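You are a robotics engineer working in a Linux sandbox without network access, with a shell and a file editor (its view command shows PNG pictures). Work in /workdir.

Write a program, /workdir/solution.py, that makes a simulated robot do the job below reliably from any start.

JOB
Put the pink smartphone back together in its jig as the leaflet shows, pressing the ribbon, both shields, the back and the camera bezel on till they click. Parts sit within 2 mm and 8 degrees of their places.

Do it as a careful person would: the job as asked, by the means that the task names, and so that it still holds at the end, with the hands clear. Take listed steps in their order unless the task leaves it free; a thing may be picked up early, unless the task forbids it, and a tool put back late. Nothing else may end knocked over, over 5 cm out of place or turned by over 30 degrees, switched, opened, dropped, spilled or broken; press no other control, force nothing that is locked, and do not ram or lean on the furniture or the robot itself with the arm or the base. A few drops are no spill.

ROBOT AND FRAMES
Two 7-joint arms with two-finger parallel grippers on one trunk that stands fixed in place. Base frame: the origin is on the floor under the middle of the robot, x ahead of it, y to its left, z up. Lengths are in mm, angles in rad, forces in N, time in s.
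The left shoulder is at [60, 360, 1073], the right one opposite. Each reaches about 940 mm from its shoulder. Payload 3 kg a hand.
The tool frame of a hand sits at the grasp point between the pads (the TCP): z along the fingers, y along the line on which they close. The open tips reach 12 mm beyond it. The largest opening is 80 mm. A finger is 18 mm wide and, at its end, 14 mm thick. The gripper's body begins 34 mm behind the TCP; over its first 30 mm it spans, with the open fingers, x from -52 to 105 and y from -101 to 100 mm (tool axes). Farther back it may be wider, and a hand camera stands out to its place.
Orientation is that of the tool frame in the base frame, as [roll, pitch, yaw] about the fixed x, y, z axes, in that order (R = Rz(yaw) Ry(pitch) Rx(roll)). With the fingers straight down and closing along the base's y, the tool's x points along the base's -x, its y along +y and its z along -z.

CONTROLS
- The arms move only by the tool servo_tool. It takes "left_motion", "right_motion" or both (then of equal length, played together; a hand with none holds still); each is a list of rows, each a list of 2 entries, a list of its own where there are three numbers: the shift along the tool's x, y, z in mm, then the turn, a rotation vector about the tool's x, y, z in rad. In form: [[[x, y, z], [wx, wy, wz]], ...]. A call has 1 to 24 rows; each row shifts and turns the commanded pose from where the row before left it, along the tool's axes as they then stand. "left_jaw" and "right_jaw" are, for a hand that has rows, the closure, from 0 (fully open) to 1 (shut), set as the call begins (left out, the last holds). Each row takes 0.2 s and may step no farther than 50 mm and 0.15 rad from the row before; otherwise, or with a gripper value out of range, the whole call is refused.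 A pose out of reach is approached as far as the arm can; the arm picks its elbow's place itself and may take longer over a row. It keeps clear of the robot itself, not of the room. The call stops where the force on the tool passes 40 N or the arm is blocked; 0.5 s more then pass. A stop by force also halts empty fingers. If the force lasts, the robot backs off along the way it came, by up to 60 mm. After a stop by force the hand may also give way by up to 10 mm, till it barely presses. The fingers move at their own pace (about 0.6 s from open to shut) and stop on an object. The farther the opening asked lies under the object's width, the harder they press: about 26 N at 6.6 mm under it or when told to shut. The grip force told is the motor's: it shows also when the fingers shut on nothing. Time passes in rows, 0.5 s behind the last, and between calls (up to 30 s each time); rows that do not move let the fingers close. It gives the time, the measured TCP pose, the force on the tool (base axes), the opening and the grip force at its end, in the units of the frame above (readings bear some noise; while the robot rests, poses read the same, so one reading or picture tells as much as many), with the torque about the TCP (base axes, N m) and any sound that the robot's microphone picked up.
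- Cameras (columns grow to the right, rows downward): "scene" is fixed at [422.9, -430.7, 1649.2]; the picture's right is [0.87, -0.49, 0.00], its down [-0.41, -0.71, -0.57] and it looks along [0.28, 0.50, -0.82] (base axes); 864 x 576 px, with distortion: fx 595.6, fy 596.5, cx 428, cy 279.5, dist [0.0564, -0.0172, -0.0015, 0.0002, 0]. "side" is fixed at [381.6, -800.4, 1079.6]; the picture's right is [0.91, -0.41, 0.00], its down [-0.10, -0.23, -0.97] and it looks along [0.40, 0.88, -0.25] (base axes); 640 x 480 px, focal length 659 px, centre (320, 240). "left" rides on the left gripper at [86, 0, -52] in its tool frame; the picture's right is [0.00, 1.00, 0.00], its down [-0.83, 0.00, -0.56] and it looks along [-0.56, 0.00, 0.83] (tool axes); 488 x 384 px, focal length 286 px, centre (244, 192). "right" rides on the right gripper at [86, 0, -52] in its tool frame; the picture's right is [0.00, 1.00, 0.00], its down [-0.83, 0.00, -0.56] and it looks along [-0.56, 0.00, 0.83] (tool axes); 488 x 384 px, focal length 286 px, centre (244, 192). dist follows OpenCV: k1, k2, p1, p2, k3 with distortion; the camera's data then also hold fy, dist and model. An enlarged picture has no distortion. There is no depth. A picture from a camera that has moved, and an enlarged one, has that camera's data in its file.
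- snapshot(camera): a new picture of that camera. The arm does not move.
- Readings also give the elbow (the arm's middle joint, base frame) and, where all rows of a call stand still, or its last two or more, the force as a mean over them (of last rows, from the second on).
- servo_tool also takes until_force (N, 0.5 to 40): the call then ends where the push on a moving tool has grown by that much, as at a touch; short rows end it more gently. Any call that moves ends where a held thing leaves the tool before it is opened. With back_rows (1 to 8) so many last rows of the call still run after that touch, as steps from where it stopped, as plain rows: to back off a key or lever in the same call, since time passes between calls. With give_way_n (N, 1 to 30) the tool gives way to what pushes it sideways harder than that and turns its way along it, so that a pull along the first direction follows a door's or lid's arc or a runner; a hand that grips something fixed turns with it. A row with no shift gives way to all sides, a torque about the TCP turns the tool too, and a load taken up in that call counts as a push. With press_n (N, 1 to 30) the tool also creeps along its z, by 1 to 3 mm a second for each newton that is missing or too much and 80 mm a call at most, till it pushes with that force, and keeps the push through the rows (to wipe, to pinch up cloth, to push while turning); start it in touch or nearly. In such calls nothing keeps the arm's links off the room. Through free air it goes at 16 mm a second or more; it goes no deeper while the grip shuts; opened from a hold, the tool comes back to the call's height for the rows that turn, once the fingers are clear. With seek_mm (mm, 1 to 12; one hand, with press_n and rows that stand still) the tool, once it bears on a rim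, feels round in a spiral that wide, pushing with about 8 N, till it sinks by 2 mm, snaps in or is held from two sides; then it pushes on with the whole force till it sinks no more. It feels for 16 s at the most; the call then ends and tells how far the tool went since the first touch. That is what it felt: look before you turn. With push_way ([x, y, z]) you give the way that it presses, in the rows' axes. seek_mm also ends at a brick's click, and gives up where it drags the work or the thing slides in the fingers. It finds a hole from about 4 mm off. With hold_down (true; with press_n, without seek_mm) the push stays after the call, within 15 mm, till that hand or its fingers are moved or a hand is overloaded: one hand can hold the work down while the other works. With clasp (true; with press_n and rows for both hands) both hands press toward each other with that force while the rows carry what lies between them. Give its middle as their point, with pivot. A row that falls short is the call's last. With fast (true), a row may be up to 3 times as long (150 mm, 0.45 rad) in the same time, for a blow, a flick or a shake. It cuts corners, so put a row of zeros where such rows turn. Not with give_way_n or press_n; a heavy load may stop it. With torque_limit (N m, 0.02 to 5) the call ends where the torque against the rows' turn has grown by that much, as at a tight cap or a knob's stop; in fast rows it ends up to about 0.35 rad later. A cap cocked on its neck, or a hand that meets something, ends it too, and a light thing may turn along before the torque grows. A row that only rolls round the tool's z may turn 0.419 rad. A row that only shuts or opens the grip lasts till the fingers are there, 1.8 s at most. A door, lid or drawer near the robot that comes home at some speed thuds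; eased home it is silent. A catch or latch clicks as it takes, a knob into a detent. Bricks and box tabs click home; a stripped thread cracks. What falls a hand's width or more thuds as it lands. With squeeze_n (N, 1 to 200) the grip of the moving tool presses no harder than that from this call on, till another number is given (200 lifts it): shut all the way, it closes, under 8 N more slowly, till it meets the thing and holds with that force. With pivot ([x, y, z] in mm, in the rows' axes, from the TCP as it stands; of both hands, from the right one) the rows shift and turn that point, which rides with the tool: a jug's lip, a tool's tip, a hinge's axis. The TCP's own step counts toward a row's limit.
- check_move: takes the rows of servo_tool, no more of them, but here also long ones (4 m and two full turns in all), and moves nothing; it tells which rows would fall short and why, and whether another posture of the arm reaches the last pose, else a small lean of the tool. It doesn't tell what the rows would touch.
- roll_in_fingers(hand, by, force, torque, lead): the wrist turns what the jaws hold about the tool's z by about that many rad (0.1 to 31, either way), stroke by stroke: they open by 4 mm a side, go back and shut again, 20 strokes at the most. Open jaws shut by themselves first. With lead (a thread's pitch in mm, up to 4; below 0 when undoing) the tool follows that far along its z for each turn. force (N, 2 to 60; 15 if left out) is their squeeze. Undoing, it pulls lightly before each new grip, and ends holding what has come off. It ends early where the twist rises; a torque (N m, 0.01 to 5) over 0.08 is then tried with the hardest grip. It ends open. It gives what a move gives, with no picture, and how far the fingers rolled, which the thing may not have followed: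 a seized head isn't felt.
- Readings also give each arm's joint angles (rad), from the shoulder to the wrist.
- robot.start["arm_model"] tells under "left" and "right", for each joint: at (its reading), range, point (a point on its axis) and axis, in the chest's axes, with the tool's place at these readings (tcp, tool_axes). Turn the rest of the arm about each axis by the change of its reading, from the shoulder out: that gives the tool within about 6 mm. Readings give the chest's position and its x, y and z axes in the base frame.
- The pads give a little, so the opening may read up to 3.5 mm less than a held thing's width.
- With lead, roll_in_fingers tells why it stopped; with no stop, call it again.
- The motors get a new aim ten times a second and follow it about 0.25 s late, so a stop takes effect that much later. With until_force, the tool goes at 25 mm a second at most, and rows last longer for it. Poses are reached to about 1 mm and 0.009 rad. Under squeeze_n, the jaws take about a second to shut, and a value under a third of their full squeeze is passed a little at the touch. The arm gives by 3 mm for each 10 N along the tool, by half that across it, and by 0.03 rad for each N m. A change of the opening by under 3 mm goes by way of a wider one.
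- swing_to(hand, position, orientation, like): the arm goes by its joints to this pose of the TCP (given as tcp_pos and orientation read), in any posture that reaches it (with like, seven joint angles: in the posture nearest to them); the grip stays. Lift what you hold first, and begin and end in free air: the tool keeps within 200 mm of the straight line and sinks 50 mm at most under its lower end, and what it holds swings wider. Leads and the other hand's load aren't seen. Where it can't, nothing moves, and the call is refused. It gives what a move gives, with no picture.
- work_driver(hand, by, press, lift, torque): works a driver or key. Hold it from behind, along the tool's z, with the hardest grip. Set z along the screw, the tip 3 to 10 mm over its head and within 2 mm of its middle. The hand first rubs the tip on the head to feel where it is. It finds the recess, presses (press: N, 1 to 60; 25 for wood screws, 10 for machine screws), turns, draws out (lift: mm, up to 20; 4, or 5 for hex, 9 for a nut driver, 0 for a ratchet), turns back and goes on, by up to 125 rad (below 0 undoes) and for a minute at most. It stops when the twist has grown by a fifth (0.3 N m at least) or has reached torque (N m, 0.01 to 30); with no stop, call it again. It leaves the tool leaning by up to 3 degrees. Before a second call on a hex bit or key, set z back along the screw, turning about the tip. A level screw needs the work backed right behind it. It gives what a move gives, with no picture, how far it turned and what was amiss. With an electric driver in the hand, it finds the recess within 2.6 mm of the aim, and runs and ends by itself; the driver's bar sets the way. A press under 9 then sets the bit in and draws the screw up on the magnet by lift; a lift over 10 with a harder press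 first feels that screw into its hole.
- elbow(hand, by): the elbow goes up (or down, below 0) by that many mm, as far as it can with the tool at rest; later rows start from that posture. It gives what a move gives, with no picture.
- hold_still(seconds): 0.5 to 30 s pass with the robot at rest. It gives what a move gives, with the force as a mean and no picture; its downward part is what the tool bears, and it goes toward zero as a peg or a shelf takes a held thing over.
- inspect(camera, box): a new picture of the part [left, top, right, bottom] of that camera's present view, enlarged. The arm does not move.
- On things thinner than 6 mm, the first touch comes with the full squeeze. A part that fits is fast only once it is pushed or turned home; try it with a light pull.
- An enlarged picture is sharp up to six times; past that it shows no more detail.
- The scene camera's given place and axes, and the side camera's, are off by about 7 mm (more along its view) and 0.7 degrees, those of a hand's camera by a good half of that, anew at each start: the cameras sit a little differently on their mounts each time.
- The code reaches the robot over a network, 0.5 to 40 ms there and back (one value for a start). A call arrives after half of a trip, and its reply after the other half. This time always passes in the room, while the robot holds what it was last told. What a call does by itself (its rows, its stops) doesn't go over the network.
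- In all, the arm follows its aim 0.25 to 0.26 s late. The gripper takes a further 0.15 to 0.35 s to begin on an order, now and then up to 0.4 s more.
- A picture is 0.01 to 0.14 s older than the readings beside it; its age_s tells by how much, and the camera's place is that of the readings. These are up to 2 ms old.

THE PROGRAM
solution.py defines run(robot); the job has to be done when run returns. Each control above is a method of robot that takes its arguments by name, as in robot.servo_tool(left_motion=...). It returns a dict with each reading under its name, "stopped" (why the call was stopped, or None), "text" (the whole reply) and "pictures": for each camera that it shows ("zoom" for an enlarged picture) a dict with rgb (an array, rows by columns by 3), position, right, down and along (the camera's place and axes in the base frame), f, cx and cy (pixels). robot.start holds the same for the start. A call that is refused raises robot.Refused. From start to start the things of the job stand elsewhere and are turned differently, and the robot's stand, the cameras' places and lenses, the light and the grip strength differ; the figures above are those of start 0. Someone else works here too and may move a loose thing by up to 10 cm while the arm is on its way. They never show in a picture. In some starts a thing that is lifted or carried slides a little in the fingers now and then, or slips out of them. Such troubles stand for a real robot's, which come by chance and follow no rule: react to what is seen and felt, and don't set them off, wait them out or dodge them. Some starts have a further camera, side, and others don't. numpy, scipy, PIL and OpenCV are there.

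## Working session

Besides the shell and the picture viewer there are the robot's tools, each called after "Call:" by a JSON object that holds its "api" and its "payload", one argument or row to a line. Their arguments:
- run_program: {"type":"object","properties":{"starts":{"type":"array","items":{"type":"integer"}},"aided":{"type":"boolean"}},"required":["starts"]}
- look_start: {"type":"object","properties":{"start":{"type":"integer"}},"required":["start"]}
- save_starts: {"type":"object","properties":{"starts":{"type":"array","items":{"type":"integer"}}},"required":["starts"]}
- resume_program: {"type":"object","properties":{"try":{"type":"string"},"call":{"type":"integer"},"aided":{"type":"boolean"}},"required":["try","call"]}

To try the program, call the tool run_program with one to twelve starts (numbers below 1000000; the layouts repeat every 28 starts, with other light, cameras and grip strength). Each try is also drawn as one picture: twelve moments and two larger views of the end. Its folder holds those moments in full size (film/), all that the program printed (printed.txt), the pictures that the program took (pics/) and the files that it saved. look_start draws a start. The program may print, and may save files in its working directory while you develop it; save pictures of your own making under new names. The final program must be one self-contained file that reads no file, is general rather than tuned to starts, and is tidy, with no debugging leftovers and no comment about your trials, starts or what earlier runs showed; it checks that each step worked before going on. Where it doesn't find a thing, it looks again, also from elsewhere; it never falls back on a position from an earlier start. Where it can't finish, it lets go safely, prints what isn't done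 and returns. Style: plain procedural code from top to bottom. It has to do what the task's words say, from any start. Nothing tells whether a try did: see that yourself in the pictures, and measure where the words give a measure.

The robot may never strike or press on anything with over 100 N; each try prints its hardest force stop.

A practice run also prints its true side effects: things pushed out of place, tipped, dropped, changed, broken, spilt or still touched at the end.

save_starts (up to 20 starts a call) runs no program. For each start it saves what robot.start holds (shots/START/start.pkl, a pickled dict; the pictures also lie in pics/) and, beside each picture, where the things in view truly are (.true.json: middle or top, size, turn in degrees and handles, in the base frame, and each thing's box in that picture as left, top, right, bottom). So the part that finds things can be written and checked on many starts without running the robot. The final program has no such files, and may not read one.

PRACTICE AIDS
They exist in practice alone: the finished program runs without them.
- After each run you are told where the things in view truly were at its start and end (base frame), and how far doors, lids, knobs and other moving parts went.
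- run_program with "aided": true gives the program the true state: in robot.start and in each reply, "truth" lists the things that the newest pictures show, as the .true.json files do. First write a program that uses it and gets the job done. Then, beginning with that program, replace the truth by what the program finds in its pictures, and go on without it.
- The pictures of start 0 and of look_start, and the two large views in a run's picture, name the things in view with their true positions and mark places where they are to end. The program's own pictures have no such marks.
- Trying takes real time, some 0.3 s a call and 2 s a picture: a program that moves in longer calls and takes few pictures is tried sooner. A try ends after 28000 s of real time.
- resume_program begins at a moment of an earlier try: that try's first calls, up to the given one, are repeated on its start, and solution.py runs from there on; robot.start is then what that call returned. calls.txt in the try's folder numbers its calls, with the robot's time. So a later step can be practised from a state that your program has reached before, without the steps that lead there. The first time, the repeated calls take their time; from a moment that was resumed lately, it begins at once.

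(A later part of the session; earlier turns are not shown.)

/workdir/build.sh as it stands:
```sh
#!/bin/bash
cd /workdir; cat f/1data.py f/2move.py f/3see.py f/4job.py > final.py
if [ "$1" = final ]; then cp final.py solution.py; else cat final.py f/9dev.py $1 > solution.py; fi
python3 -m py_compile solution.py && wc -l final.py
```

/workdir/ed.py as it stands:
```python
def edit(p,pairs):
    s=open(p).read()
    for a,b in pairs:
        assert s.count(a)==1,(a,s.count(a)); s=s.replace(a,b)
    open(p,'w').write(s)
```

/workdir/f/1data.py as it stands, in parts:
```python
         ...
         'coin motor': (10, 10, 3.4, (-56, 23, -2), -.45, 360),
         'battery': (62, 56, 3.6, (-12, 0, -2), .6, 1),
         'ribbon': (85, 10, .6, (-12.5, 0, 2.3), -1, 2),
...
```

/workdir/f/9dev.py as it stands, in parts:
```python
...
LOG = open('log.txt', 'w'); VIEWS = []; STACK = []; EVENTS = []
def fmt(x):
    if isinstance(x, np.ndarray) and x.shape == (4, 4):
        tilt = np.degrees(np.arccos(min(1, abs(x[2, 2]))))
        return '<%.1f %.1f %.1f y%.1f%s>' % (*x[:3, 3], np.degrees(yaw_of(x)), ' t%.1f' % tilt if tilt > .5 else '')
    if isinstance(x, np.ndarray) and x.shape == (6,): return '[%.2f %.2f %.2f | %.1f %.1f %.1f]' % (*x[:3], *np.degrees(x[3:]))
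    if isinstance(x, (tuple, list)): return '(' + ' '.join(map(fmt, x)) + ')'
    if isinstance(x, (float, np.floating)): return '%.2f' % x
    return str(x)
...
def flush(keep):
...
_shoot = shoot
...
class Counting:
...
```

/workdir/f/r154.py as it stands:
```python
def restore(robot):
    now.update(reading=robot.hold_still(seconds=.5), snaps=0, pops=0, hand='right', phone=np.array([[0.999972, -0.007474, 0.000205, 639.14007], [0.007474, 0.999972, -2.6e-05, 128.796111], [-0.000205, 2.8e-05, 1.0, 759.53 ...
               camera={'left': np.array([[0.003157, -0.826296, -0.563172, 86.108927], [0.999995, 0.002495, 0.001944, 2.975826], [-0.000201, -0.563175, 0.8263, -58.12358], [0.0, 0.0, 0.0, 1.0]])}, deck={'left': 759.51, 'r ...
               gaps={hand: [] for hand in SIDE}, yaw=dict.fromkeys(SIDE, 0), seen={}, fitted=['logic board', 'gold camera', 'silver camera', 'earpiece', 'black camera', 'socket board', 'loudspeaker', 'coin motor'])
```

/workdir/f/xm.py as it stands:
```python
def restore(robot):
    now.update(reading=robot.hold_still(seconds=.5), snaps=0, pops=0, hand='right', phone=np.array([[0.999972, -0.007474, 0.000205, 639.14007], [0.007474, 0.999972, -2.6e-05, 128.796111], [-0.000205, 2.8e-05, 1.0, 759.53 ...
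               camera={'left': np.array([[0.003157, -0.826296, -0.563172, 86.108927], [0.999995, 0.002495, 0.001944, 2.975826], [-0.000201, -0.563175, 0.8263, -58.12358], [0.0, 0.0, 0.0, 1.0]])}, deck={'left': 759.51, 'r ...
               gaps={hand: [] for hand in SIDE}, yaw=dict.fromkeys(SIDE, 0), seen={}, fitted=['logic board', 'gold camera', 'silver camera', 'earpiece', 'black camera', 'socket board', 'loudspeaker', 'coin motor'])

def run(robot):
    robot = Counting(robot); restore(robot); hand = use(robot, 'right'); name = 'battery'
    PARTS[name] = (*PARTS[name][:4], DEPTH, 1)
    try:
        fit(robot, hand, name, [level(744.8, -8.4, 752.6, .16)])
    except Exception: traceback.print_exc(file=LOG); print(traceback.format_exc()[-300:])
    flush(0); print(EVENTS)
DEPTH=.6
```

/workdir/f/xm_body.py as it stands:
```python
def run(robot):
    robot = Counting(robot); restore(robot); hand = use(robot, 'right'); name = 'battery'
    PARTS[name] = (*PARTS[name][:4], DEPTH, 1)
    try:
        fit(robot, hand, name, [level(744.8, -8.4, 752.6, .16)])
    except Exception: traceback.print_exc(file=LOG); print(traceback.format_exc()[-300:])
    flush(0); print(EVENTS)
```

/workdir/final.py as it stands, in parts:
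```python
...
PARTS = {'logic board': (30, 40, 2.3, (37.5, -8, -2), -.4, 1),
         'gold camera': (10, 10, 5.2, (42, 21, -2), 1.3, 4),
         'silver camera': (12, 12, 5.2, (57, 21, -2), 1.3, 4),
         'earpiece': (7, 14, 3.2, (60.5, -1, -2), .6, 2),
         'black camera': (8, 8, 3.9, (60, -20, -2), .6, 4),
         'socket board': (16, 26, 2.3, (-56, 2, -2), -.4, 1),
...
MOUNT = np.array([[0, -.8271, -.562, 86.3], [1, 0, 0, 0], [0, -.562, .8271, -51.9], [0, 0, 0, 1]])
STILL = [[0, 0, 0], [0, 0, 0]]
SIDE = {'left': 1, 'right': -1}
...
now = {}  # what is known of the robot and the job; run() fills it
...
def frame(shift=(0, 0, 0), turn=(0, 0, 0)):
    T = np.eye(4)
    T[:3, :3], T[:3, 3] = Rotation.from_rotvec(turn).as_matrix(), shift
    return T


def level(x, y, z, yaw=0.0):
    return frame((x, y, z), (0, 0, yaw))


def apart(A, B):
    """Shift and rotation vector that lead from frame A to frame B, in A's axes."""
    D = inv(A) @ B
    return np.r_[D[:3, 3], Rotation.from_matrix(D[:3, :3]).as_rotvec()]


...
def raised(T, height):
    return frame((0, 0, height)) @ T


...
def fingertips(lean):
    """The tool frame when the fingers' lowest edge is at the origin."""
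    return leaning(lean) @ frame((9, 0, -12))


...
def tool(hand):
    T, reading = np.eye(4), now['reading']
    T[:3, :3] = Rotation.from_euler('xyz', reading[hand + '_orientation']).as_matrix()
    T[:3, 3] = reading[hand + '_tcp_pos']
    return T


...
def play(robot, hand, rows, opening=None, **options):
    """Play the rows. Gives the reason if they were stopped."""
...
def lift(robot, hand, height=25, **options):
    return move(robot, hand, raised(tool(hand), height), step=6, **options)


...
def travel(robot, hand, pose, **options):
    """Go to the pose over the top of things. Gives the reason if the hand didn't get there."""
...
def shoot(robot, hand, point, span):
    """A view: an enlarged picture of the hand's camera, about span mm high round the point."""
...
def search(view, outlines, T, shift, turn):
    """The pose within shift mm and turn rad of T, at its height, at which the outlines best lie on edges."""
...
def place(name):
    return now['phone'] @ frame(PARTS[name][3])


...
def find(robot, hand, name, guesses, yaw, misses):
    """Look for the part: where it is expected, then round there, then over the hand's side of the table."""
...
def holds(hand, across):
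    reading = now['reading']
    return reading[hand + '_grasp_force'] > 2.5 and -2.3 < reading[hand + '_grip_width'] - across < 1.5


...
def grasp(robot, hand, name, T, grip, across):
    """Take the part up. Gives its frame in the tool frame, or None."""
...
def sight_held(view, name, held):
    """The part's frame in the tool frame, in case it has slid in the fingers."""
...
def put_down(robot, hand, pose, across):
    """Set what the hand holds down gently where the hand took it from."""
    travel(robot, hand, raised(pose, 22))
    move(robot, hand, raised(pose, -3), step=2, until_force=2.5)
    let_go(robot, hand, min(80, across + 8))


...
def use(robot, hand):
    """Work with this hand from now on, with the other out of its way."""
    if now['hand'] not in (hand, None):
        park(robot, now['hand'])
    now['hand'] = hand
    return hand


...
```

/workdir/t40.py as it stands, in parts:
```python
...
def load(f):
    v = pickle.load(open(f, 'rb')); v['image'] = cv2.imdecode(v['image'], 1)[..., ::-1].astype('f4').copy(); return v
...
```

Call:
{"api": "resume_program", "payload": {
  "try": "085_start154",
  "call": 443
}}

```text
start 154: the program ran to its end; ended at 600 s after 1 calls; force stops 0; side effects: pr jig was pushed out of place; picture: runs/087_start154/film.png
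truly, at the start (base frame, mm): blue logic board middle [885.0, 457.0, 754.0], turned -88.0 degrees; green socket board middle [887.0, 393.0, 754.0], turned -88.0 degrees; loudspeaker module middle [889.0, 339.0, 755.0], turned -88.0 degrees; large silver camera middle [823.0, 461.0, 756.0], turned -88.0 degrees; gold wide camera middle [825.0, 403.0, 756.0], turned -88.0 degrees; red earpiece middle [767.0, 460.0, 755.0], turned -88.0 degrees; silver flat battery middle [745.0, -8.0, 755.0], turned -80.0 degrees; orange ribbon strip middle [744.0, -85.0, 753.0], turned -80.0 degrees; steel upper shield middle [652.0, -24.0, 755.0], turned -80.0 degrees; black lower shield middle [621.0, -94.0, 755.0], turned -80.0 degrees; pink back shell middle [724.0, -174.0, 756.0], turned -80.0 degrees; camera bezel middle [770.0, 344.0, 754.0], turned -88.0 degrees; teal sorting board middle [701.0, -95.0, 748.0], turned -80.0 degrees; pink phone chassis middle [765.0, 130.0, 757.0], turned -90.0 degrees; aluminium phone jig middle [765.0, 130.0, 749.0], turned -90.0 degrees
truly, at the end (base frame, mm): blue logic board middle [677.0, 121.0, 758.0], turned -90.0 degrees; green socket board middle [583.0, 131.0, 758.0], turned -90.0 degrees; loudspeaker module middle [584.0, 109.0, 759.0], turned -90.0 degrees; large silver camera middle [696.0, 150.0, 760.0], turned -90.0 degrees; gold wide camera middle [681.0, 150.0, 760.0], turned -90.0 degrees; small black camera middle [699.0, 110.0, 759.0], turned -90.0 degrees; red earpiece middle [700.0, 128.0, 759.0], turned -90.0 degrees; coin motor middle [583.0, 152.0, 759.0], turned -90.0 degrees; silver flat battery middle [745.0, -8.0, 755.0], turned -80.0 degrees; orange ribbon strip middle [744.0, -85.0, 753.0], turned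 -80.0 degrees; steel upper shield middle [652.0, -24.0, 755.0], turned -80.0 degrees; black lower shield middle [621.0, -94.0, 755.0], turned -80.0 degrees; pink back shell middle [724.0, -174.0, 756.0], turned -80.0 degrees; camera bezel middle [770.0, 344.0, 754.0], turned -88.0 degrees; teal sorting board middle [701.0, -95.0, 748.0], turned -80.0 degrees; pink phone chassis middle [639.0, 129.0, 757.0], turned -90.0 degrees

    ~~~~~~~~~^^^^^^^^^^^^^^^^^^^^^^^^^^^^^^^^^^^^^^^^^^^^^^^^^^^^^^^^^^^^^^^^^^^^^^^^^^^^^^^^^^^^^^
  File "solution.py", line 233, in look_from
    eye = level(0, 0, 0, yaw) @ leaning(lean) @ now['camera'][hand]
                                                ~~~~~~~~~~~~~^^^^^^
KeyError: 'right'

[]
```

```bash
cd /workdir && cat > mkres.py <<'E'
# usage: python3 mkres.py RUN nNNN  -> prints a python snippet that rebuilds `now` as it stood at that view
import sys, glob, pickle, numpy as np
run, tag = sys.argv[1:3]
cams = {}; st = None
for f in sorted(glob.glob(f'runs/{run}/n*.pkl')):
    v = pickle.load(open(f, 'rb'))
    if 'examine' in f and v['state']['hand'] not in cams: cams[v['state']['hand']] = np.linalg.inv(v['tool']) @ v['eye']
    if f.split('/')[-1].startswith(tag): st = v['state']
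    if st and len(cams) == 2: break
r = lambda a: 'np.array(%s)' % np.round(a, 6).tolist()
print(f"""def restore(robot):
    now.update(reading=robot.hold_still(seconds=.5), snaps={sum(n in ('ribbon','lower shield','upper shield','back','bezel') for n in st['fitted'])}, pops=0, hand={st['hand']!r}, phone={r(st['phone'])}, pulled=128.0,
               camera={{{', '.join(f'{h!r}: {r(c)}' for h, c in cams.items())}}}, deck={ {h: round(float(z), 2) for h, z in st['deck'].items()} },
               gaps={{hand: [] for hand in SIDE}}, yaw=dict.fromkeys(SIDE, 0), seen={{}}, fitted={st['fitted']})
""")
E
python3 mkres.py 085_start154 n095 > f/r154.py; (cat f/r154.py f/xm_body.py; echo "DEPTH=.6") > f/xm.py; ./build.sh f/xm.py
```

```text
1093 final.py
```

Call:
{"api": "resume_program", "payload": {
  "try": "085_start154",
  "call": 443
}}

```text
start 154: the program ran to its end; ended at 644 s after 39 calls; force stops 0; side effects: pr jig was pushed out of place; picture: runs/088_start154/film.png
truly, at the start (base frame, mm): blue logic board middle [885.0, 457.0, 754.0], turned -88.0 degrees; green socket board middle [887.0, 393.0, 754.0], turned -88.0 degrees; loudspeaker module middle [889.0, 339.0, 755.0], turned -88.0 degrees; large silver camera middle [823.0, 461.0, 756.0], turned -88.0 degrees; gold wide camera middle [825.0, 403.0, 756.0], turned -88.0 degrees; red earpiece middle [767.0, 460.0, 755.0], turned -88.0 degrees; silver flat battery middle [745.0, -8.0, 755.0], turned -80.0 degrees; orange ribbon strip middle [744.0, -85.0, 753.0], turned -80.0 degrees; steel upper shield middle [652.0, -24.0, 755.0], turned -80.0 degrees; black lower shield middle [621.0, -94.0, 755.0], turned -80.0 degrees; pink back shell middle [724.0, -174.0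, 756.0], turned -80.0 degrees; camera bezel middle [770.0, 344.0, 754.0], turned -88.0 degrees; teal sorting board middle [701.0, -95.0, 748.0], turned -80.0 degrees; pink phone chassis middle [765.0, 130.0, 757.0], turned -90.0 degrees; aluminium phone jig middle [765.0, 130.0, 749.0], turned -90.0 degrees
truly, at the end (base frame, mm): blue logic board middle [677.0, 121.0, 758.0], turned -90.0 degrees; green socket board middle [583.0, 131.0, 758.0], turned -89.0 degrees; loudspeaker module middle [584.0, 108.0, 759.0], turned -90.0 degrees; large silver camera middle [697.0, 150.0, 760.0], turned -90.0 degrees; gold wide camera middle [682.0, 150.0, 760.0], turned -90.0 degrees; small black camera middle [700.0, 109.0, 759.0], turned -90.0 degrees; red earpiece middle [700.0, 128.0, 759.0], turned -90.0 degrees; coin motor middle [584.0, 152.0, 759.0], turned -90.0 degrees; silver flat battery middle [628.0, 129.0, 759.0], turned -90.0 degrees; orange ribbon strip middle [744.0, -85.0, 753.0], turned -80.0 degrees; steel upper shield middle [652.0, -24.0, 755.0], turned -80.0 degrees; black lower shield middle [621.0, -94.0, 755.0], turned -80.0 degrees; pink back shell middle [724.0, -174.0, 756.0], turned -80.0 degrees; camera bezel middle [770.0, 344.0, 754.0], turned -88.0 degrees; pink phone chassis middle [640.0, 129.0, 757.0], turned -90.0 degrees; aluminium phone jig middle [639.0, 129.0, 749.0], turned -90.0 degrees
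[]
```

```bash
cd /workdir && cut -c1-200 runs/088_start154/log.txt
```

```text
 600 c1  == battery
 604 c3 ... recognise n000 (<744.6 -8.1 752.6 y9.5> 1.00) None
 606 c6 ... measure n001 (<744.6 -8.1 753.0 y9.5> 1.00)
 606 c6 .. examine (<744.3 -8.2 752.5 y9.4> 56 1.00)
 612 c10 .. settle 3 [-0.19 0.36 -0.16 | 0.1 -0.0 -0.1] 
 617 c13 . grasp [-0.06 0.10 -0.02 | -0.0 0.3 -0.1] w 55.30 9.50 0.98
 619 c15 .. sight_phone n003 [0.23 0.44 -0.98 | -0.0 -0.0 -0.5] 0.96
 622 c17 .. sight_held n004  at [0.03 -1.92 7.82 | 0.3 -0.3 -0.1] 0.91
 622 c17 .. sight_phone n004 [-0.05 -0.14 0.01 | 0.0 -0.0 0.1] 0.97
 629 c24 .. settle 7 [-0.16 -0.08 -0.12 | -0.0 -0.0 -0.2] 
 629 c25 .. sight_held n005  at [-0.20 -0.05 2.94 | -0.0 -0.0 -0.2] 0.96
 629 c25 .. sight_phone n005 [0.17 -0.06 -0.01 | -0.0 0.0 0.0] 1.00
 637 c32 .. settle 7 [-0.13 0.18 -0.11 | -0.0 -0.0 -0.2] 
 637 c33 .. sight_held n006  at [-0.12 0.17 2.95 | -0.0 -0.0 -0.2] 0.99
 637 c33 .. sight_phone n006 [0.12 -0.10 0.01 | -0.0 0.0 -0.0] 1.00
 640 c35 . deliver True
 642 c37 ... sight_phone n007 [-0.22 -0.30 0.03 | -0.0 0.0 0.0] 0.89
 644 c39 ... sight_phone n008 [0.21 0.25 -0.04 | 0.0 -0.0 0.0] 0.97
 644 c39 ... measure n008 (<627.6 128.9 756.6 y-0.0> 0.92)
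 644 c39 .. inspect_place [-0.03 0.05 0.08 | -0.2 -0.3 -0.1]
 644 c39 . seat battery True
 644 c39  fit True
```

```bash
cd /workdir && cat > f/xn_body.py <<'E'
def run(robot):
    robot = Counting(robot); restore(robot); hand = use(robot, 'right'); name = 'battery'; PART[0] = name
    PARTS[name] = (*PARTS[name][:4], DEPTH, 1); T = level(744.8, -8.4, 752.6, .16); T0 = None; out = []
    try:
        for k in range(N):
            T, grip, across = find(robot, hand, name, [T], .16, 0)
            T0 = T if T0 is None else T0
            held = grasp(robot, hand, name, T, grip, across)
            if held is None: out.append('nograsp'); continue
            home = tool(hand); ok = True
            for j in range(TRIPS):
                away = raised(place(name) @ inv(held), 24) @ frame((0, 53, 0))
                st = travel(robot, hand, away) or travel(robot, hand, home)
                if st or not holds(hand, across): out.append('LOST%d' % j); ok = False; break
            if not ok: T = tool(hand) @ held; lift(robot, hand, opening=60); break
            v = shoot(robot, hand, (tool(hand) @ held)[:3, 3], 90); h2 = sight_held(v, name, held); d = apart(held, h2)
            out.append('%.1f/%.1f/%.0f' % (d[2], np.degrees(d[4]), now['reading'][hand + '_grasp_force']))
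            put_down(robot, hand, T0 @ inv(h2), across); T = T0
    except Exception: traceback.print_exc(file=LOG); print(traceback.format_exc()[-300:])
    flush(0); print(*out)
E
(cat f/r154.py f/xn_body.py; echo "DEPTH=.6; N=14; TRIPS=3") > f/xm.py; ./build.sh f/xm.py
```

```text
1093 final.py
```

Call:
{"api": "resume_program", "payload": {
  "try": "085_start154",
  "call": 443
}}

```text
start 154: the program ran to its end; ended at 629 s after 21 calls; force stops 0; side effects: pr jig was pushed out of place; picture: runs/089_start154/film.png
truly, at the start (base frame, mm): blue logic board middle [885.0, 457.0, 754.0], turned -88.0 degrees; green socket board middle [887.0, 393.0, 754.0], turned -88.0 degrees; loudspeaker module middle [889.0, 339.0, 755.0], turned -88.0 degrees; large silver camera middle [823.0, 461.0, 756.0], turned -88.0 degrees; gold wide camera middle [825.0, 403.0, 756.0], turned -88.0 degrees; red earpiece middle [767.0, 460.0, 755.0], turned -88.0 degrees; silver flat battery middle [745.0, -8.0, 755.0], turned -80.0 degrees; orange ribbon strip middle [744.0, -85.0, 753.0], turned -80.0 degrees; steel upper shield middle [652.0, -24.0, 755.0], turned -80.0 degrees; black lower shield middle [621.0, -94.0, 755.0], turned -80.0 degrees; pink back shell middle [724.0, -174.0, 756.0], turned -80.0 degrees; camera bezel middle [770.0, 344.0, 754.0], turned -88.0 degrees; teal sorting board middle [701.0, -95.0, 748.0], turned -80.0 degrees; pink phone chassis middle [765.0, 130.0, 757.0], turned -90.0 degrees; aluminium phone jig middle [765.0, 130.0, 749.0], turned -90.0 degrees
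truly, at the end (base frame, mm): blue logic board middle [677.0, 121.0, 758.0], turned -90.0 degrees; green socket board middle [583.0, 131.0, 758.0], turned -90.0 degrees; loudspeaker module middle [584.0, 109.0, 759.0], turned -90.0 degrees; large silver camera middle [696.0, 150.0, 760.0], turned -90.0 degrees; gold wide camera middle [681.0, 150.0, 760.0], turned -90.0 degrees; small black camera middle [699.0, 110.0, 759.0], turned -90.0 degrees; red earpiece middle [700.0, 128.0, 759.0], turned -90.0 degrees; coin motor middle [583.0, 152.0, 759.0], turned -90.0 degrees; silver flat battery middle [630.0, 63.0, 751.0], turned -90.0 degrees; orange ribbon strip middle [744.0, -85.0, 753.0], turned -80.0 degrees; steel upper shield middle [652.0, -24.0, 755.0], turned -80.0 degrees; black lower shield middle [621.0, -94.0, 755.0], turned -80.0 degrees; pink back shell middle [724.0, -174.0, 756.0], turned -80.0 degrees; camera bezel middle [770.0, 344.0, 754.0], turned -88.0 degrees; pink phone chassis middle [639.0, 129.0, 757.0], turned -90.0 degrees; aluminium phone jig middle [639.0, 129.0, 749.0], turned -90.0 degrees
LOST1
```

```bash
cd /workdir && cut -c1-220 runs/089_start154/log.txt; cat runs/089_start154/calls.txt | tail -22 | tr '\n' ';'; (cat f/r154.py f/xn_body.py; echo "DEPTH=-1.2; N=14; TRIPS=3") > f/xm.py; ./build.sh f/xm.py
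```

```text
 604 c3 .. recognise n000 (<744.6 -8.1 752.6 y9.5> 1.00) None
 606 c6 .. measure n001 (<744.7 -8.2 753.0 y9.6> 0.96)
 606 c6 . examine (<744.4 -8.4 752.5 y9.5> 56 1.00)
 615 c14 . settle 7 [0.20 -0.09 -0.36 | -0.3 -0.1 0.3] 
 620 c17  grasp [0.11 0.02 -0.30 | 0.0 0.3 0.1] w 55.50 9.20 0.95
 627 c20 . !  stopped in row 8 (right hand): the held thing left the tool; the commanded pose is now the <629.7 73.9 798.2 y-0.1 t14.8> w 52.60 F (0.20 -0.40 -0.70) 
 627 c20  travel stopped in row 8 (right hand): the held thing left the tool; the commanded pose is now the measured one <630.6 75.7 796.3 y0.4 t14.6> <629.7 73.9 798.2 y-0.1 t14.8> (0.48 0.82 0.20 1.64 -0.58 0.55 -2.06)
443 599.1 s inspect;444 600.2 s hold_still;445 603.8 s servo_tool;446 603.8 s inspect;447 604.7 s check_move;448 606.4 s servo_tool;449 606.5 s inspect;450 608.5 s servo_tool;451 609.6 s servo_tool;452 610.6 s servo_tool;453 611.5 s servo_tool;454 612.4 s servo_tool;455 613.4 s servo_tool;456 614.3 s servo_tool;457 615.2 s servo_tool;458 618.8 s servo_tool;459 618.8 s inspect;460 620.5 s servo_tool;461 622.7 s servo_tool;462 624.8 s servo_tool;463 626.9 s servo_tool;464 628.6 s servo_tool;1093 final.py
```

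Call:
{"api": "resume_program", "payload": {
  "try": "085_start154",
  "call": 443
}}

```text
start 154: the program ran to its end; ended at 800 s after 131 calls; force stops 0; side effects: pr jig was pushed out of place; picture: runs/090_start154/film.png
truly, at the start (base frame, mm): blue logic board middle [885.0, 457.0, 754.0], turned -88.0 degrees; green socket board middle [887.0, 393.0, 754.0], turned -88.0 degrees; loudspeaker module middle [889.0, 339.0, 755.0], turned -88.0 degrees; large silver camera middle [823.0, 461.0, 756.0], turned -88.0 degrees; gold wide camera middle [825.0, 403.0, 756.0], turned -88.0 degrees; red earpiece middle [767.0, 460.0, 755.0], turned -88.0 degrees; silver flat battery middle [745.0, -8.0, 755.0], turned -80.0 degrees; orange ribbon strip middle [744.0, -85.0, 753.0], turned -80.0 degrees; steel upper shield middle [652.0, -24.0, 755.0], turned -80.0 degrees; black lower shield middle [621.0, -94.0, 755.0], turned -80.0 degrees; pink back shell middle [724.0, -174.0, 756.0], turned -80.0 degrees; camera bezel middle [770.0, 344.0, 754.0], turned -88.0 degrees; teal sorting board middle [701.0, -95.0, 748.0], turned -80.0 degrees; pink phone chassis middle [765.0, 130.0, 757.0], turned -90.0 degrees; aluminium phone jig middle [765.0, 130.0, 749.0], turned -90.0 degrees
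truly, at the end (base frame, mm): blue logic board middle [677.0, 121.0, 758.0], turned -90.0 degrees; green socket board middle [583.0, 131.0, 758.0], turned -90.0 degrees; loudspeaker module middle [584.0, 109.0, 759.0], turned -90.0 degrees; large silver camera middle [696.0, 150.0, 760.0], turned -90.0 degrees; small black camera middle [699.0, 110.0, 759.0], turned -90.0 degrees; red earpiece middle [700.0, 128.0, 759.0], turned -90.0 degrees; coin motor middle [583.0, 152.0, 759.0], turned -90.0 degrees; silver flat battery middle [749.0, -9.0, 755.0], turned -79.0 degrees; orange ribbon strip middle [744.0, -85.0, 753.0], turned -80.0 degrees; steel upper shield middle [652.0, -24.0, 755.0], turned -80.0 degrees; black lower shield middle [621.0, -94.0, 755.0], turned -80.0 degrees; pink back shell middle [724.0, -174.0, 756.0], turned -80.0 degrees; camera bezel middle [770.0, 344.0, 754.0], turned -88.0 degrees; teal sorting board middle [701.0, -95.0, 748.0], turned -80.0 degrees; pink phone chassis middle [639.0, 129.0, 757.0], turned -90.0 degrees; aluminium phone jig middle [639.0, 129.0, 749.0], turned -90.0 degrees
-0.0/0.0/10 0.0/0.0/10 0.0/0.0/9 -0.0/-0.0/10 -2.4/-2.0/9 LOST0
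```

```bash
cd /workdir && tail -5 runs/090_start154/log.txt | cut -c1-200; cat > f/xn_body.py <<'E'
def run(robot):
    robot = Counting(robot); restore(robot); hand = use(robot, 'right'); name = 'battery'; PART[0] = name
    T = level(744.8, -8.4, 752.6, .16); T0 = None; out = {d: [] for d in DEPTHS}; misses = 0; k = 0
    try:
        for _ in range(N):
            depth = DEPTHS[k % len(DEPTHS)]; o = out[depth]
            PARTS[name] = (*PARTS[name][:4], depth, 1)
            T, grip, across = find(robot, hand, name, [T], .16, misses)
            T0 = T if T0 is None else T0
            held = grasp(robot, hand, name, T, grip, across)
            if held is None: o.append('nograsp'); misses += 1; continue
            misses = 0; k += 1; home = raised(T0 @ inv(held), 24); ok = True
            for j in range(TRIPS):
                away = raised(place(name) @ inv(held), 24) @ frame((0, 53, 0))
                st = travel(robot, hand, away) or travel(robot, hand, home)
                if st or not holds(hand, across): o.append('LOST%d(w%.0f)' % (j, now['reading'][hand + '_grip_width'])); ok = False; break
            if not ok: T = tool(hand) @ held; lift(robot, hand, opening=60); continue
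            v = shoot(robot, hand, (tool(hand) @ held)[:3, 3], 90); h2 = sight_held(v, name, held); d = apart(held, h2)
            o.append('%.1f' % d[2] if abs(d[2]) > .2 else '.')
            put_down(robot, hand, T0 @ inv(h2), across); T = T0
    except Exception: traceback.print_exc(file=LOG); print(traceback.format_exc()[-300:])
    flush(0)
    for d in out: print(d, *out[d])
E
(cat f/r154.py f/xn_body.py; echo "DEPTHS=(-1.2, .6); N=30; TRIPS=2") > f/xm.py; ./build.sh f/xm.py
```

```text
 788 c123 . examine (<744.1 -7.7 752.6 y9.4> 56 1.00)
 792 c126 . settle 2 [0.35 0.18 0.34 | 0.4 -0.1 -0.2] 
 797 c129  grasp [0.36 0.10 0.43 | 0.0 -0.2 -0.0] w 52.80 0.00 1.00
 798 c130 . !  stopped in row 3 (right hand): the held thing left the tool; the commanded pose is now the <745.4 -5.7 791.2 y9.3 t14.0> w 52.80 F (-1.30 1.10 0.20) 
 798 c130  travel stopped in row 3 (right hand): the held thing left the tool; the commanded pose is now the measured one <630.5 75.6 793.8 y0.4 t14.1> <745.4 -5.7 791.2 y9.3 t14.0> (0.21 1.02 0.35 1.
1093 final.py
```

Call:
{"api": "resume_program", "payload": {
  "try": "085_start154",
  "call": 443
}}

```text
start 154: the program ran to its end; ended at 1504 s after 583 calls; force stops 0; side effects: pr jig was pushed out of place; picture: runs/091_start154/film.png
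truly, at the start (base frame, mm): blue logic board middle [885.0, 457.0, 754.0], turned -88.0 degrees; green socket board middle [887.0, 393.0, 754.0], turned -88.0 degrees; loudspeaker module middle [889.0, 339.0, 755.0], turned -88.0 degrees; large silver camera middle [823.0, 461.0, 756.0], turned -88.0 degrees; gold wide camera middle [825.0, 403.0, 756.0], turned -88.0 degrees; red earpiece middle [767.0, 460.0, 755.0], turned -88.0 degrees; silver flat battery middle [745.0, -8.0, 755.0], turned -80.0 degrees; orange ribbon strip middle [744.0, -85.0, 753.0], turned -80.0 degrees; steel upper shield middle [652.0, -24.0, 755.0], turned -80.0 degrees; black lower shield middle [621.0, -94.0, 755.0], turned -80.0 degrees; pink back shell middle [724.0, -174.0, 756.0], turned -80.0 degrees; camera bezel middle [770.0, 344.0, 754.0], turned -88.0 degrees; teal sorting board middle [701.0, -95.0, 748.0], turned -80.0 degrees; pink phone chassis middle [765.0, 130.0, 757.0], turned -90.0 degrees; aluminium phone jig middle [765.0, 130.0, 749.0], turned -90.0 degrees
truly, at the end (base frame, mm): blue logic board middle [677.0, 121.0, 758.0], turned -90.0 degrees; green socket board middle [583.0, 131.0, 758.0], turned -90.0 degrees; loudspeaker module middle [584.0, 109.0, 759.0], turned -90.0 degrees; large silver camera middle [696.0, 150.0, 760.0], turned -90.0 degrees; coin motor middle [583.0, 152.0, 759.0], turned -90.0 degrees; silver flat battery middle [744.0, -8.0, 755.0], turned -81.0 degrees; orange ribbon strip middle [743.0, -86.0, 753.0], turned -80.0 degrees; steel upper shield middle [652.0, -24.0, 755.0], turned -80.0 degrees; black lower shield middle [621.0, -94.0, 755.0], turned -80.0 degrees; pink back shell middle [724.0, -174.0, 756.0],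 turned -80.0 degrees; camera bezel middle [770.0, 344.0, 754.0], turned -88.0 degrees; teal sorting board middle [700.0, -95.0, 748.0], turned -80.0 degrees; pink phone chassis middle [639.0, 129.0, 757.0], turned -90.0 degrees; aluminium phone jig middle [639.0, 129.0, 749.0], turned -90.0 degrees; smartphone leaflet middle [1080.0, 210.0, 873.0], turned -92.0 degrees; white sorting board middle [825.0, 403.0, 746.0], turned -88.0 degrees
-1.2 LOST0(w53) . -3.2 LOST1(w53) . . . . . . . . . . -1.8
0.6 nograsp . . . . . LOST1(w53) . . . . . . . LOST0(w53)
```

```bash
cd /workdir && grep -n -B3 -A8 "left the tool; the commanded pose is now the <" runs/091_start154/log.txt | cut -c1-190 | head -70; ls runs | tail -3
```

```text
3- 606 c6 . examine (<744.3 -8.3 752.6 y9.4> 56 1.00)
4- 614 c13 . settle 6 [-0.14 -0.64 -0.13 | 0.1 -0.1 -0.1] 
5- 619 c16  grasp [-0.07 0.11 -0.09 | -0.0 0.1 -0.1] w 55.10 9.10 0.96
6: 620 c17 . !  stopped in row 5 (right hand): the held thing left the tool; the commanded pose is now the <693.6 34.4 793.3 y5.0 t14.8> w 52.90 F (-1.90 2.50 0.60) 
7- 620 c17  travel stopped in row 5 (right hand): the held thing left the tool; the commanded pose is now the measured one <630.9 75.6 794.3 y0.5 t14.4> <693.6 34.4 793.3 y5.0 t14.8> (0.35 0
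8- 624 c20 .. recognise n003 (<706.1 35.1 745.1 y5.8> 1.00) None
9- 627 c23 .. measure n004 (<705.9 35.0 745.9 y5.8> 1.00)
10- 627 c23 . examine (<705.9 34.9 745.9 y5.6> 56 1.00)
11- 629 c24 . !  stopped in row 7 (right hand): the force on the tool changed by as much as was asked; the  <709.7 35.7 767.9 y5.5 t14.5> w 63.60 F (-0.40 -0.30 -0.10) 
12- 631 c25  grasp False w 63.60 0.10 1.00
13- 633 c27 .. recognise n005 (<705.8 35.1 745.3 y5.8> 1.00) None
14- 637 c30 .. measure n006 (<706.1 35.2 745.9 y5.8> 0.94)
--
54- 798 c134 . examine (<743.4 -7.7 752.6 y9.3> 56 1.00)
55- 801 c136 . settle 1 [0.14 -0.50 0.27 | 0.0 0.1 0.2] 
56- 806 c139  grasp [-0.21 0.04 0.23 | -0.0 0.4 0.0] w 55.50 9.80 0.98
57: 812 c142 . !  stopped in row 5 (right hand): the held thing left the tool; the commanded pose is now the <686.6 36.8 792.8 y4.5 t15.2> w 52.80 F (-1.30 2.00 -0.20) 
58- 812 c142  travel stopped in row 5 (right hand): the held thing left the tool; the commanded pose is now the measured one <630.9 75.7 794.0 y0.4 t14.7> <686.6 36.8 792.8 y4.5 t15.2> (0.29
59- 816 c145 .. recognise n028 (<705.3 30.6 747.2 y12.6 t13.5> 1.00) None
60- 821 c148 .. measure n029 (<705.5 30.8 747.6 y12.6 t12.4> 0.90)
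61- 821 c148 . examine (<705.5 30.8 747.6 y12.6 t12.4> 62 0.90)
62- 829 c153  grasp [0.21 0.12 0.88 | 0.3 -0.0 0.1] w 61.50 9.30 0.99
63- 839 c158  sight_held n031  at [114.48 -140.75 18.25 | 0.0 0.0 9.0] 0.87
64- 844 c160 . !  stopped in row 13 (right hand): the force on the tool changed by as much as was asked; the <744.4 -10.7 766.9 y-80.6 t14.6> w 61.50 F (0.50 -0.10 -0.50) 
65- 847 c162  put_down None
--
92- 947 c230 . examine (<744.5 -9.1 752.6 y9.5> 56 1.00)
93- 952 c234 . settle 3 [-0.33 -0.45 0.57 | -0.0 0.1 0.0] 
94- 957 c237  grasp [0.55 0.07 0.56 | -0.0 0.3 -0.0] w 55.20 9.30 0.97
95: 964 c240 . !  stopped in row 8 (right hand): the held thing left the tool; the commanded pose is now the <632.0 78.2 796.5 y0.7 t14.8> w 52.90 F (0.20 0.60 -0.50) 
96- 964 c240  travel stopped in row 8 (right hand): the held thing left the tool; the commanded pose is now the measured one <630.2 75.7 795.4 y0.5 t14.6> <632.0 78.2 796.5 y0.7 t14.8> (0.36
97- 967 c243 .. recognise n047 (<627.3 62.9 748.7 y-0.1 t20.1> 0.92) None
98- 973 c246 .. measure n048 (<627.2 63.3 749.3 y-0.0 t19.1> 0.88)
99- 973 c246 . examine (<627.2 63.3 749.3 y-0.0 t19.1> 62 0.88)
100- 981 c251  grasp [0.03 1.12 0.42 | -0.2 -0.0 -0.0] w 61.40 10.30 0.96
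101- 991 c256  sight_held n050  at [114.56 -137.11 18.79 | 0.4 -0.2 8.8] 0.86
102- 995 c258 . !  stopped in row 14 (right hand): the force on the tool changed by as much as was asked; the <744.8 -13.0 765.0 y-80.3 t14.2> w 61.40 F (-0.30 0.00 0.10) 
103- 999 c260  put_down None
--
218-1443 c553 . examine (<744.7 -9.2 752.6 y9.2> 56 1.00)
219-1446 c555 . settle 1 [0.06 -0.51 -0.44 | 0.1 0.0 -0.1] 
220-1451 c558  grasp [0.02 0.10 -0.50 | -0.0 0.3 -0.1] w 55.20 9.50 0.98
221:1454 c559 . !  stopped in row 8 (right hand): the held thing left the tool; the commanded pose is now the <630.8 76.8 798.3 y0.5 t14.6> w 52.90 F (-0.40 -0.30 0.20) 
222-1454 c559  travel stopped in row 8 (right hand): the held thing left the tool; the commanded pose is now the measured one <630.8 75.6 796.5 y0.5 t14.6> <630.8 76.8 798.3 y0.5 t14.6> (0.3
223-1457 c562 .. recognise n110 (None 0) 
224-1457 c562 . examine None
225-1464 c564 . survey 627.65 76.90
226-1464 c564 . sightings battery <659.4 47.1 752.5 y0.0> <683.5 -184.3 752.5 y99.1> <763.2 -175.6 752.5 y-172.2> <652.8 -29.2 752.5 y99.1> <731.2 -165.2 752.5 y-167.0>
227-1464 c564 . sightings battery <460.1 102.6 752.5 y0.0> <374.4 342.0 752.5 y-88.7> <659.4 51.4 752.5 y0.0> <460.1 68.5 752.5 y0.0> <554.2 -177.7 752.5 y177.4>
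228-1472 c566 .. recognise n112 (<660.3 48.2 744.6 y0.5 t0.6> 0.90) None
229-1477 c569 .. measure n113 (<660.7 48.5 746.1 y1.1 t2.5> 0.71)
089_start154
090_start154
091_start154
```

```bash
cd /workdir && python3 - <<'E'
from ed import edit
edit('f/1data.py',[("'battery': (62, 56, 3.6, (-12, 0, -2), .6, 1)","'battery': (62, 56, 3.6, (-12, 0, -2), -1, 1)")])
E
./build.sh final; wc -l runs/086_start162/calls.txt; sed -n '378,398p' runs/086_start162/calls.txt | tr '\n' ';'; ls runs/086_start162/pics | grep png | tail -12 | tr '\n' ' '; cat f/xk_body.py; python3 - <<'E'
import cv2, numpy as np
a=cv2.imread('/workdir/runs/086_start162/pics/417_zoom.png')[::-1,::-1]; b=cv2.imread('/workdir/runs/086_start162/pics/425_zoom.png')[::-1,::-1]
cv2.imwrite('/workdir/v/a.png',cv2.resize(np.hstack([a,b]),None,fx=1.5,fy=1.5))
E
```

```text
1093 final.py
415 runs/086_start162/calls.txt
378 526.8 s servo_tool;379 529.1 s servo_tool;380 530.9 s servo_tool;381 532.6 s servo_tool;382 534.6 s servo_tool;383 534.6 s inspect;384 535.3 s check_move;385 535.3 s check_move;386 535.3 s check_move;387 535.4 s check_move;388 535.4 s check_move;389 535.4 s check_move;390 535.5 s check_move;391 535.5 s check_move;392 535.6 s check_move;393 535.6 s check_move;394 535.6 s check_move;395 535.7 s check_move;396 535.7 s check_move;397 535.7 s check_move;398 535.8 s check_move;391_zoom.png 396_zoom.png 399_zoom.png 401_zoom.png 405_zoom.png 410_zoom.png 412_zoom.png 414_zoom.png 417_zoom.png 425_zoom.png 448_zoom.png 457_zoom.png def run(robot):
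    restore(robot); PART[0] = 'ribbon'; hand = 'right'; name = 'ribbon'; rd = lambda k: now['reading'][hand + '_' + k]
    T = level(732.5, -278.6, 752.7, np.radians(4.2)); rng = np.random.default_rng(SEED)
    P = T @ frame((-2.5, 0, DEPTH)) @ fingertips(LEAN); at = 0; out = []
    for k in range(N):
        goal = (-1) ** k * OFF(k) / 2
        for j in range(12):
            e = apart(P, tool(hand))
            if abs(e[1] - goal) < .2 and abs(e[2]) < .6 and abs(e[0]) < 1: break
            pose = tool(hand) @ frame(-(e[:3] - (0, goal, 0)) * .7)
            move(robot, hand, *[raised(pose, 1.5)] * (j % 2), pose, step=2)
        e = apart(P, tool(hand))
        st = CLOSE(robot, hand)
        ok = holds(hand, ACROSS)
        out.append('%.1f:%d%s' % (e[1] - at, rd('grasp_force'), '!' * bool(st) if ok else ' LOST w%.1f z%.1f %s' % (rd('grip_width'), e[2], st))); at = e[1]
        if not ok: break
        play(robot, hand, [STILL] * 3, opening=OPEN, squeeze_n=200)
    print(len(out), ' '.join(out))
def staged(robot, hand):
    play(robot, hand, [STILL], opening=13, squeeze_n=200); return play(robot, hand, [STILL] * 5, opening=7)
def slow(robot, hand):
    return play(robot, hand, [STILL] * 9, opening=6.5, squeeze_n=6)
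LOGF = []
def softer(robot, hand):
    play(robot, hand, [STILL] * 12, opening=6.5, squeeze_n=2.5); a = now['reading']['right_grasp_force'], now['reading']['right_grip_width']
    LOGF.append('%.1f/%.1f' % a)
    st = play(robot, hand, [STILL] * 3, opening=6.5, squeeze_n=7)
    if len(LOGF) % 10 == 0: print(*LOGF[-10:])
    return st
def hybrid(robot, hand):
    rd = lambda k: now['reading'][hand + '_' + k]
    play(robot, hand, [STILL] * 3, opening=ACROSS + PRE, squeeze_n=6); LOGF.append('%.0f/%.1f' % (rd('grasp_force'), rd('grip_width')))
    if len(LOGF) == 20: print(*LOGF)
    return play(robot, hand, [STILL] * 5, opening=ACROSS - UNDER, squeeze_n=200)
ACROSS = 10
```

View /workdir/v/a.png

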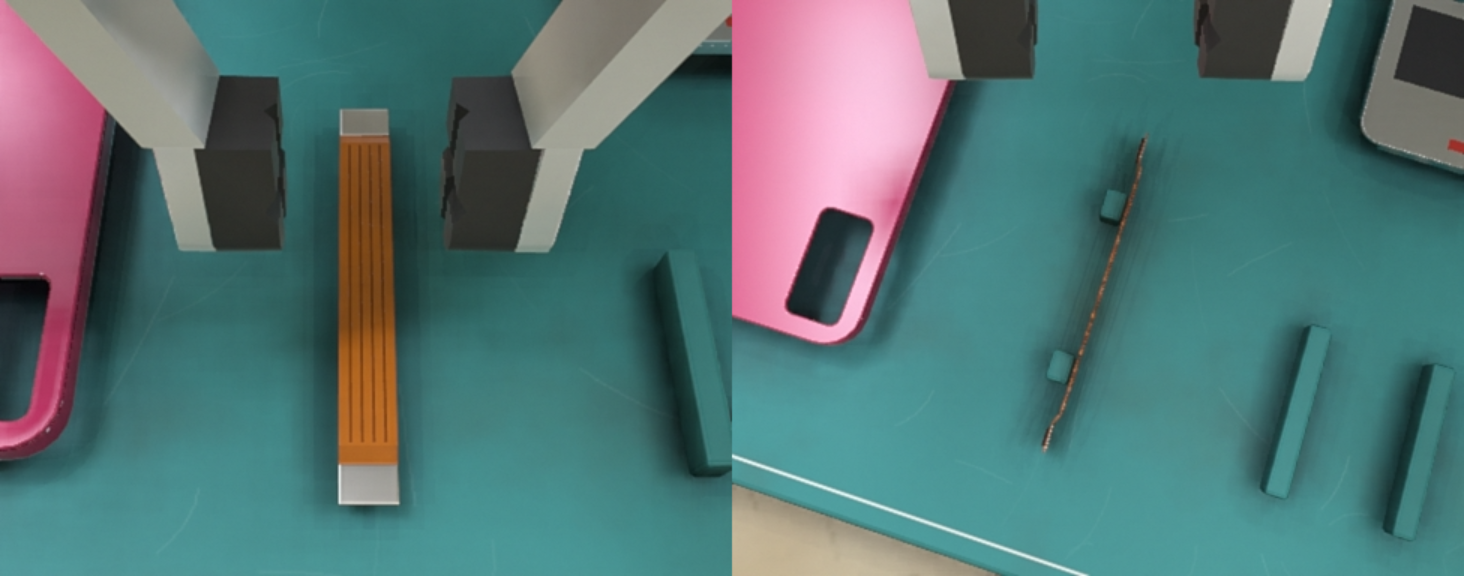

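```bash
cd /workdir && sed -n '368,384p' runs/086_start162/calls.txt | tr '\n' ';'; echo; for r in 074_start105 066_start105; do grep -m1 -A12 "== ribbon" runs/$r/log.txt | cut -c1-200; done; grep -h " grasp " runs/085_*/log.txt | head -0; python3 - <<'E'
import glob,re,collections
res=collections.defaultdict(list)
for f in sorted(glob.glob('/workdir/runs/0[4-8]*/log.txt')):
    part=None; first=True
    L=open(f).read().split('\n')
    if 'spot_phone' not in ''.join(L[:6]): continue
    for i,l in enumerate(L):
        m=re.search(r'== (.*)',l)
        if m: part=m.group(1); first=True
        if ' grasp ' in l and first:
            first=False
            if 'grasp False' in l: res[part].append(f.split('/')[3]+' '+l[l.index('grasp'):]+' || '+L[i-1][12:150])
for p in res:
    print(p)
    for x in res[p]: print('   ',x)
E
```

```text
368 509.9 s inspect;369 511.7 s servo_tool;370 511.8 s inspect;371 517.0 s servo_tool;372 517.0 s inspect;373 517.5 s check_move;374 519.4 s servo_tool;375 519.5 s inspect;376 521.5 s servo_tool;377 522.6 s servo_tool;378 526.8 s servo_tool;379 529.1 s servo_tool;380 530.9 s servo_tool;381 532.6 s servo_tool;382 534.6 s servo_tool;383 534.6 s inspect;384 535.3 s check_move;
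1421 c1106  == ribbon
1428 c1108 ... recognise n112 (<732.7 -278.7 753.1 y4.1> 1.00) None
1430 c1111 ... measure n113 (<732.7 -278.4 753.0 y4.0> 0.99)
1430 c1111 .. examine (<732.6 -278.4 752.9 y4.0> 10 1.00)
1433 c1113 . settle 1 [-0.48 -0.37 0.09 | 0.2 0.0 0.2] 
1483 c1152 . !  stopped in row 5 (right hand): the held thing left the tool; the commanded pose is now the <735.4 -278.2 765.9 y4.2 t14.8> w 7.20 F (-0.60 0.00 0.00) 
1555 c1209 . CLOSE ribbon 10 20 9 9 0!7.2 0!7.2 0!7.1 0!8.5 0!7.3 | 6 9 6 0!8.1 0!8.1 0!8.1 0!7.6 0!8.4 | 9 21 13 0!7.1 0!7.1 0!7.1 0!6.6 0!7.3
1559 c1212 ... recognise n114 (<694.5 -365.2 752.8 y-2.8> 0.17) None
1559 c1212 .. examine None
1562 c1214 .. survey 732.62 -278.36
1562 c1214 .. sightings ribbon <732.0 -331.4 752.8 y4.4> <770.4 -358.1 752.8 y92.2> <673.1 -335.9 752.8 y4.4> <739.9 -391.7 752.8 y4.4>
1562 c1214 .. sightings ribbon <604.6 -274.2 752.8 y92.2> <831.7 -594.1 752.8 y0.0> <785.7 -594.1 752.8 y0.0> <646.3 -592.4 752.8 y0.0> <770.5 -359.8 752.8 y92.2>
1567 c1216 ... recognise n116 (<696.0 -336.4 752.8 y4.1> 0.37) None
 475 c347  == ribbon
 480 c349 ... recognise n107 (<732.5 -278.7 752.8 y4.3> 1.00) None
 483 c352 ... measure n108 (<732.6 -278.6 752.7 y4.2 t0.6> 1.00)
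 483 c352 .. examine (<732.5 -278.6 752.5 y4.2> 10 1.00)
 489 c358 .. settle 5 [0.06 0.57 -0.02 | 0.0 0.0 0.3] 
 499 c362 . grasp False w 20.00 0.20 1.00
 501 c364 ... recognise n109 (<691.1 -371.9 746.5 y5.3> 0.21) None
 501 c364 .. examine None
 505 c366 .. survey 732.46 -278.58
 505 c366 .. sightings ribbon <732.7 -333.7 752.5 y4.4> <769.8 -360.4 752.5 y92.2> <673.8 -338.3 752.5 y4.4> <740.7 -392.3 752.5 y8.8>
 505 c366 .. sightings ribbon <604.7 -276.9 752.5 y96.6> <835.5 -596.2 752.5 y0.0> <582.9 -592.9 752.5 y0.0> <769.8 -360.4 752.5 y92.2> <650.1 -594.6 752.5 y0.0>
 510 c368 ... recognise n111 (<732.8 -275.1 752.2 y6.6> 0.44) None
 510 c368 .. examine None
socket board
    044_start23 grasp False w 35.80 0.00 0.95 ||  settle 1 [0.15 -0.11 0.33 | 0.3 0.1 0.2] 
    066_start103 grasp False w 34.20 0.10 0.41 || . !  stopped in row 6 (left hand): the force on the tool changed by as much as was asked; the c <587.3 80.0 775.0 y-0.4 t11.6> w 34.30 F (
coin motor
    046_start24 grasp False w 20.40 0.10 0.97 ||  settle 4 [-0.10 -0.56 -0.29 | -0.0 0.0 -0.2] 
    048_start61 grasp False w 20.00 0.30 0.33 ||  settle 1 [-0.13 0.21 -0.36 | -0.0 0.1 0.0] 
    049_start75 grasp False w 20.20 0.00 1.00 ||  settle 1 [-0.52 -0.29 -0.51 | 0.2 -0.1 0.2] 
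ribbon
    066_start105 grasp False w 20.00 0.20 1.00 ||  settle 5 [0.06 0.57 -0.02 | 0.0 0.0 0.3] 
    077_start136 grasp False w 19.70 0.00 1.00 ||  settle 5 [-0.04 0.63 -0.44 | 0.1 0.1 0.1] 
    077_start143 grasp False w 20.40 0.10 1.00 ||  settle 2 [-0.29 0.59 0.23 | -0.2 -0.2 -0.1] 
black camera
    070_start131 grasp False w 17.60 0.00 0.82 ||  !  stopped in row 1 (left hand): the force on the tool passed its limit at 40 N (the readings <739.0 291.2 769.2 y-22.2 t14.4> w 4.40 F (
silver camera
    077_start136 grasp False w 22.30 0.10 0.47 ||  examine (<758.5 347.3 752.2 y-11.7 t12.8> 12 0.53)
```

```bash
cd /workdir && cat > f/xo_body.py <<'E'
def run(robot):
    now.update(reading=robot.start, snaps=0, pops=0, camera=dict.fromkeys(SIDE, MOUNT), gaps={h: [] for h in SIDE}, phone=np.eye(4), fitted=[], deck={}, hand='right')
    hand = 'right'; rd = lambda k: now['reading'][hand + '_' + k]
    print('start', fmt(tool(hand)), rd('orientation'), rd('grip_width'), rd('wrist_force'))
    def snap(tag):
        v = _shoot(robot, hand, (tool(hand) @ inv(fingertips(.25)))[:3, 3], 30); cv2.imwrite(tag + '.png', np.clip(v['image'][::-1, ::-1, ::-1], 0, 255).astype('u1'))
    snap('a')
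    BEFORE(robot, hand)
    st = CLOSE(robot, hand)
    print('closed', fmt(tool(hand)), rd('orientation'), rd('grip_width'), rd('grasp_force'), rd('wrist_force'), st, holds(hand, 10))
    snap('b')
BEFORE = lambda robot, hand: None
CLOSE = lambda robot, hand: play(robot, hand, [STILL] * 9, opening=6.5, squeeze_n=6)
E
cp f/xo_body.py f/xo.py; ./build.sh f/xo.py
```

```text
1093 final.py
```

Call:
{"api": "resume_program", "payload": {
  "try": "086_start162",
  "call": 377
}}

```text
start 162: the program ran to its end; ended at 526 s after 3 calls; force stops 0; side effects: pr jig was pushed out of place; pr flex is still touched; picture: runs/092_start162/film.png
truly, at the start (base frame, mm): blue logic board middle [841.0, 322.0, 754.0], turned -128.0 degrees; green socket board middle [802.0, 272.0, 754.0], turned -128.0 degrees; loudspeaker module middle [769.0, 229.0, 755.0], turned -128.0 degrees; large silver camera middle [796.0, 365.0, 756.0], turned -128.0 degrees; gold wide camera middle [760.0, 319.0, 756.0], turned -128.0 degrees; red earpiece middle [752.0, 399.0, 755.0], turned -128.0 degrees; coin motor middle [716.0, 353.0, 755.0], turned -128.0 degrees; silver flat battery middle [852.0, -139.0, 755.0], turned -107.0 degrees; orange ribbon strip middle [817.0, -208.0, 753.0], turned -107.0 degrees; steel upper shield middle [763.0, -111.0, 755.0], turned -107.0 degrees; black lower shield middle [704.0, -160.0, 755.0], turned -107.0 degrees; pink back shell middle [759.0, -278.0, 756.0], turned -107.0 degrees; camera bezel middle [681.0, 308.0, 754.0], turned -128.0 degrees; white sorting board middle [760.0, 319.0, 746.0], turned -128.0 degrees; teal sorting board middle [774.0, -196.0, 748.0], turned -107.0 degrees; pink phone chassis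 middle [765.0, 80.0, 757.0], turned -90.0 degrees
truly, at the end (base frame, mm): blue logic board middle [678.0, 72.0, 758.0], turned -90.0 degrees; green socket board middle [585.0, 83.0, 758.0], turned -91.0 degrees; loudspeaker module middle [585.0, 60.0, 759.0], turned -90.0 degrees; large silver camera middle [698.0, 101.0, 760.0], turned -91.0 degrees; gold wide camera middle [683.0, 101.0, 760.0], turned -90.0 degrees; red earpiece middle [701.0, 79.0, 759.0], turned -91.0 degrees; coin motor middle [585.0, 104.0, 759.0], turned -91.0 degrees; silver flat battery middle [628.0, 81.0, 759.0], turned -90.0 degrees; orange ribbon strip middle [817.0, -207.0, 753.0], turned -107.0 degrees; steel upper shield middle [763.0, -111.0, 755.0], turned -107.0 degrees; black lower shield middle [704.0, -160.0, 755.0], turned -107.0 degrees; pink back shell middle [759.0, -278.0, 756.0], turned -107.0 degrees; camera bezel middle [681.0, 308.0, 754.0], turned -128.0 degrees; teal sorting board middle [774.0, -196.0, 748.0], turned -107.0 degrees; pink phone chassis middle [641.0, 80.0, 757.0], turned -90.0 degrees; aluminium phone jig middle [641.0, 81.0, 749.0], turned -90.0 degrees
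start <819.6 -208.0 766.1 y-17.3 t14.5> [3.142, -0.253, -0.302] 23.6 [0.1, 0.7, 0.3]
closed <819.8 -207.7 765.9 y-17.6 t14.5> [3.141, -0.253, -0.308] 9.7 4.0 [2.1, 0.3, -0.1] None True
```

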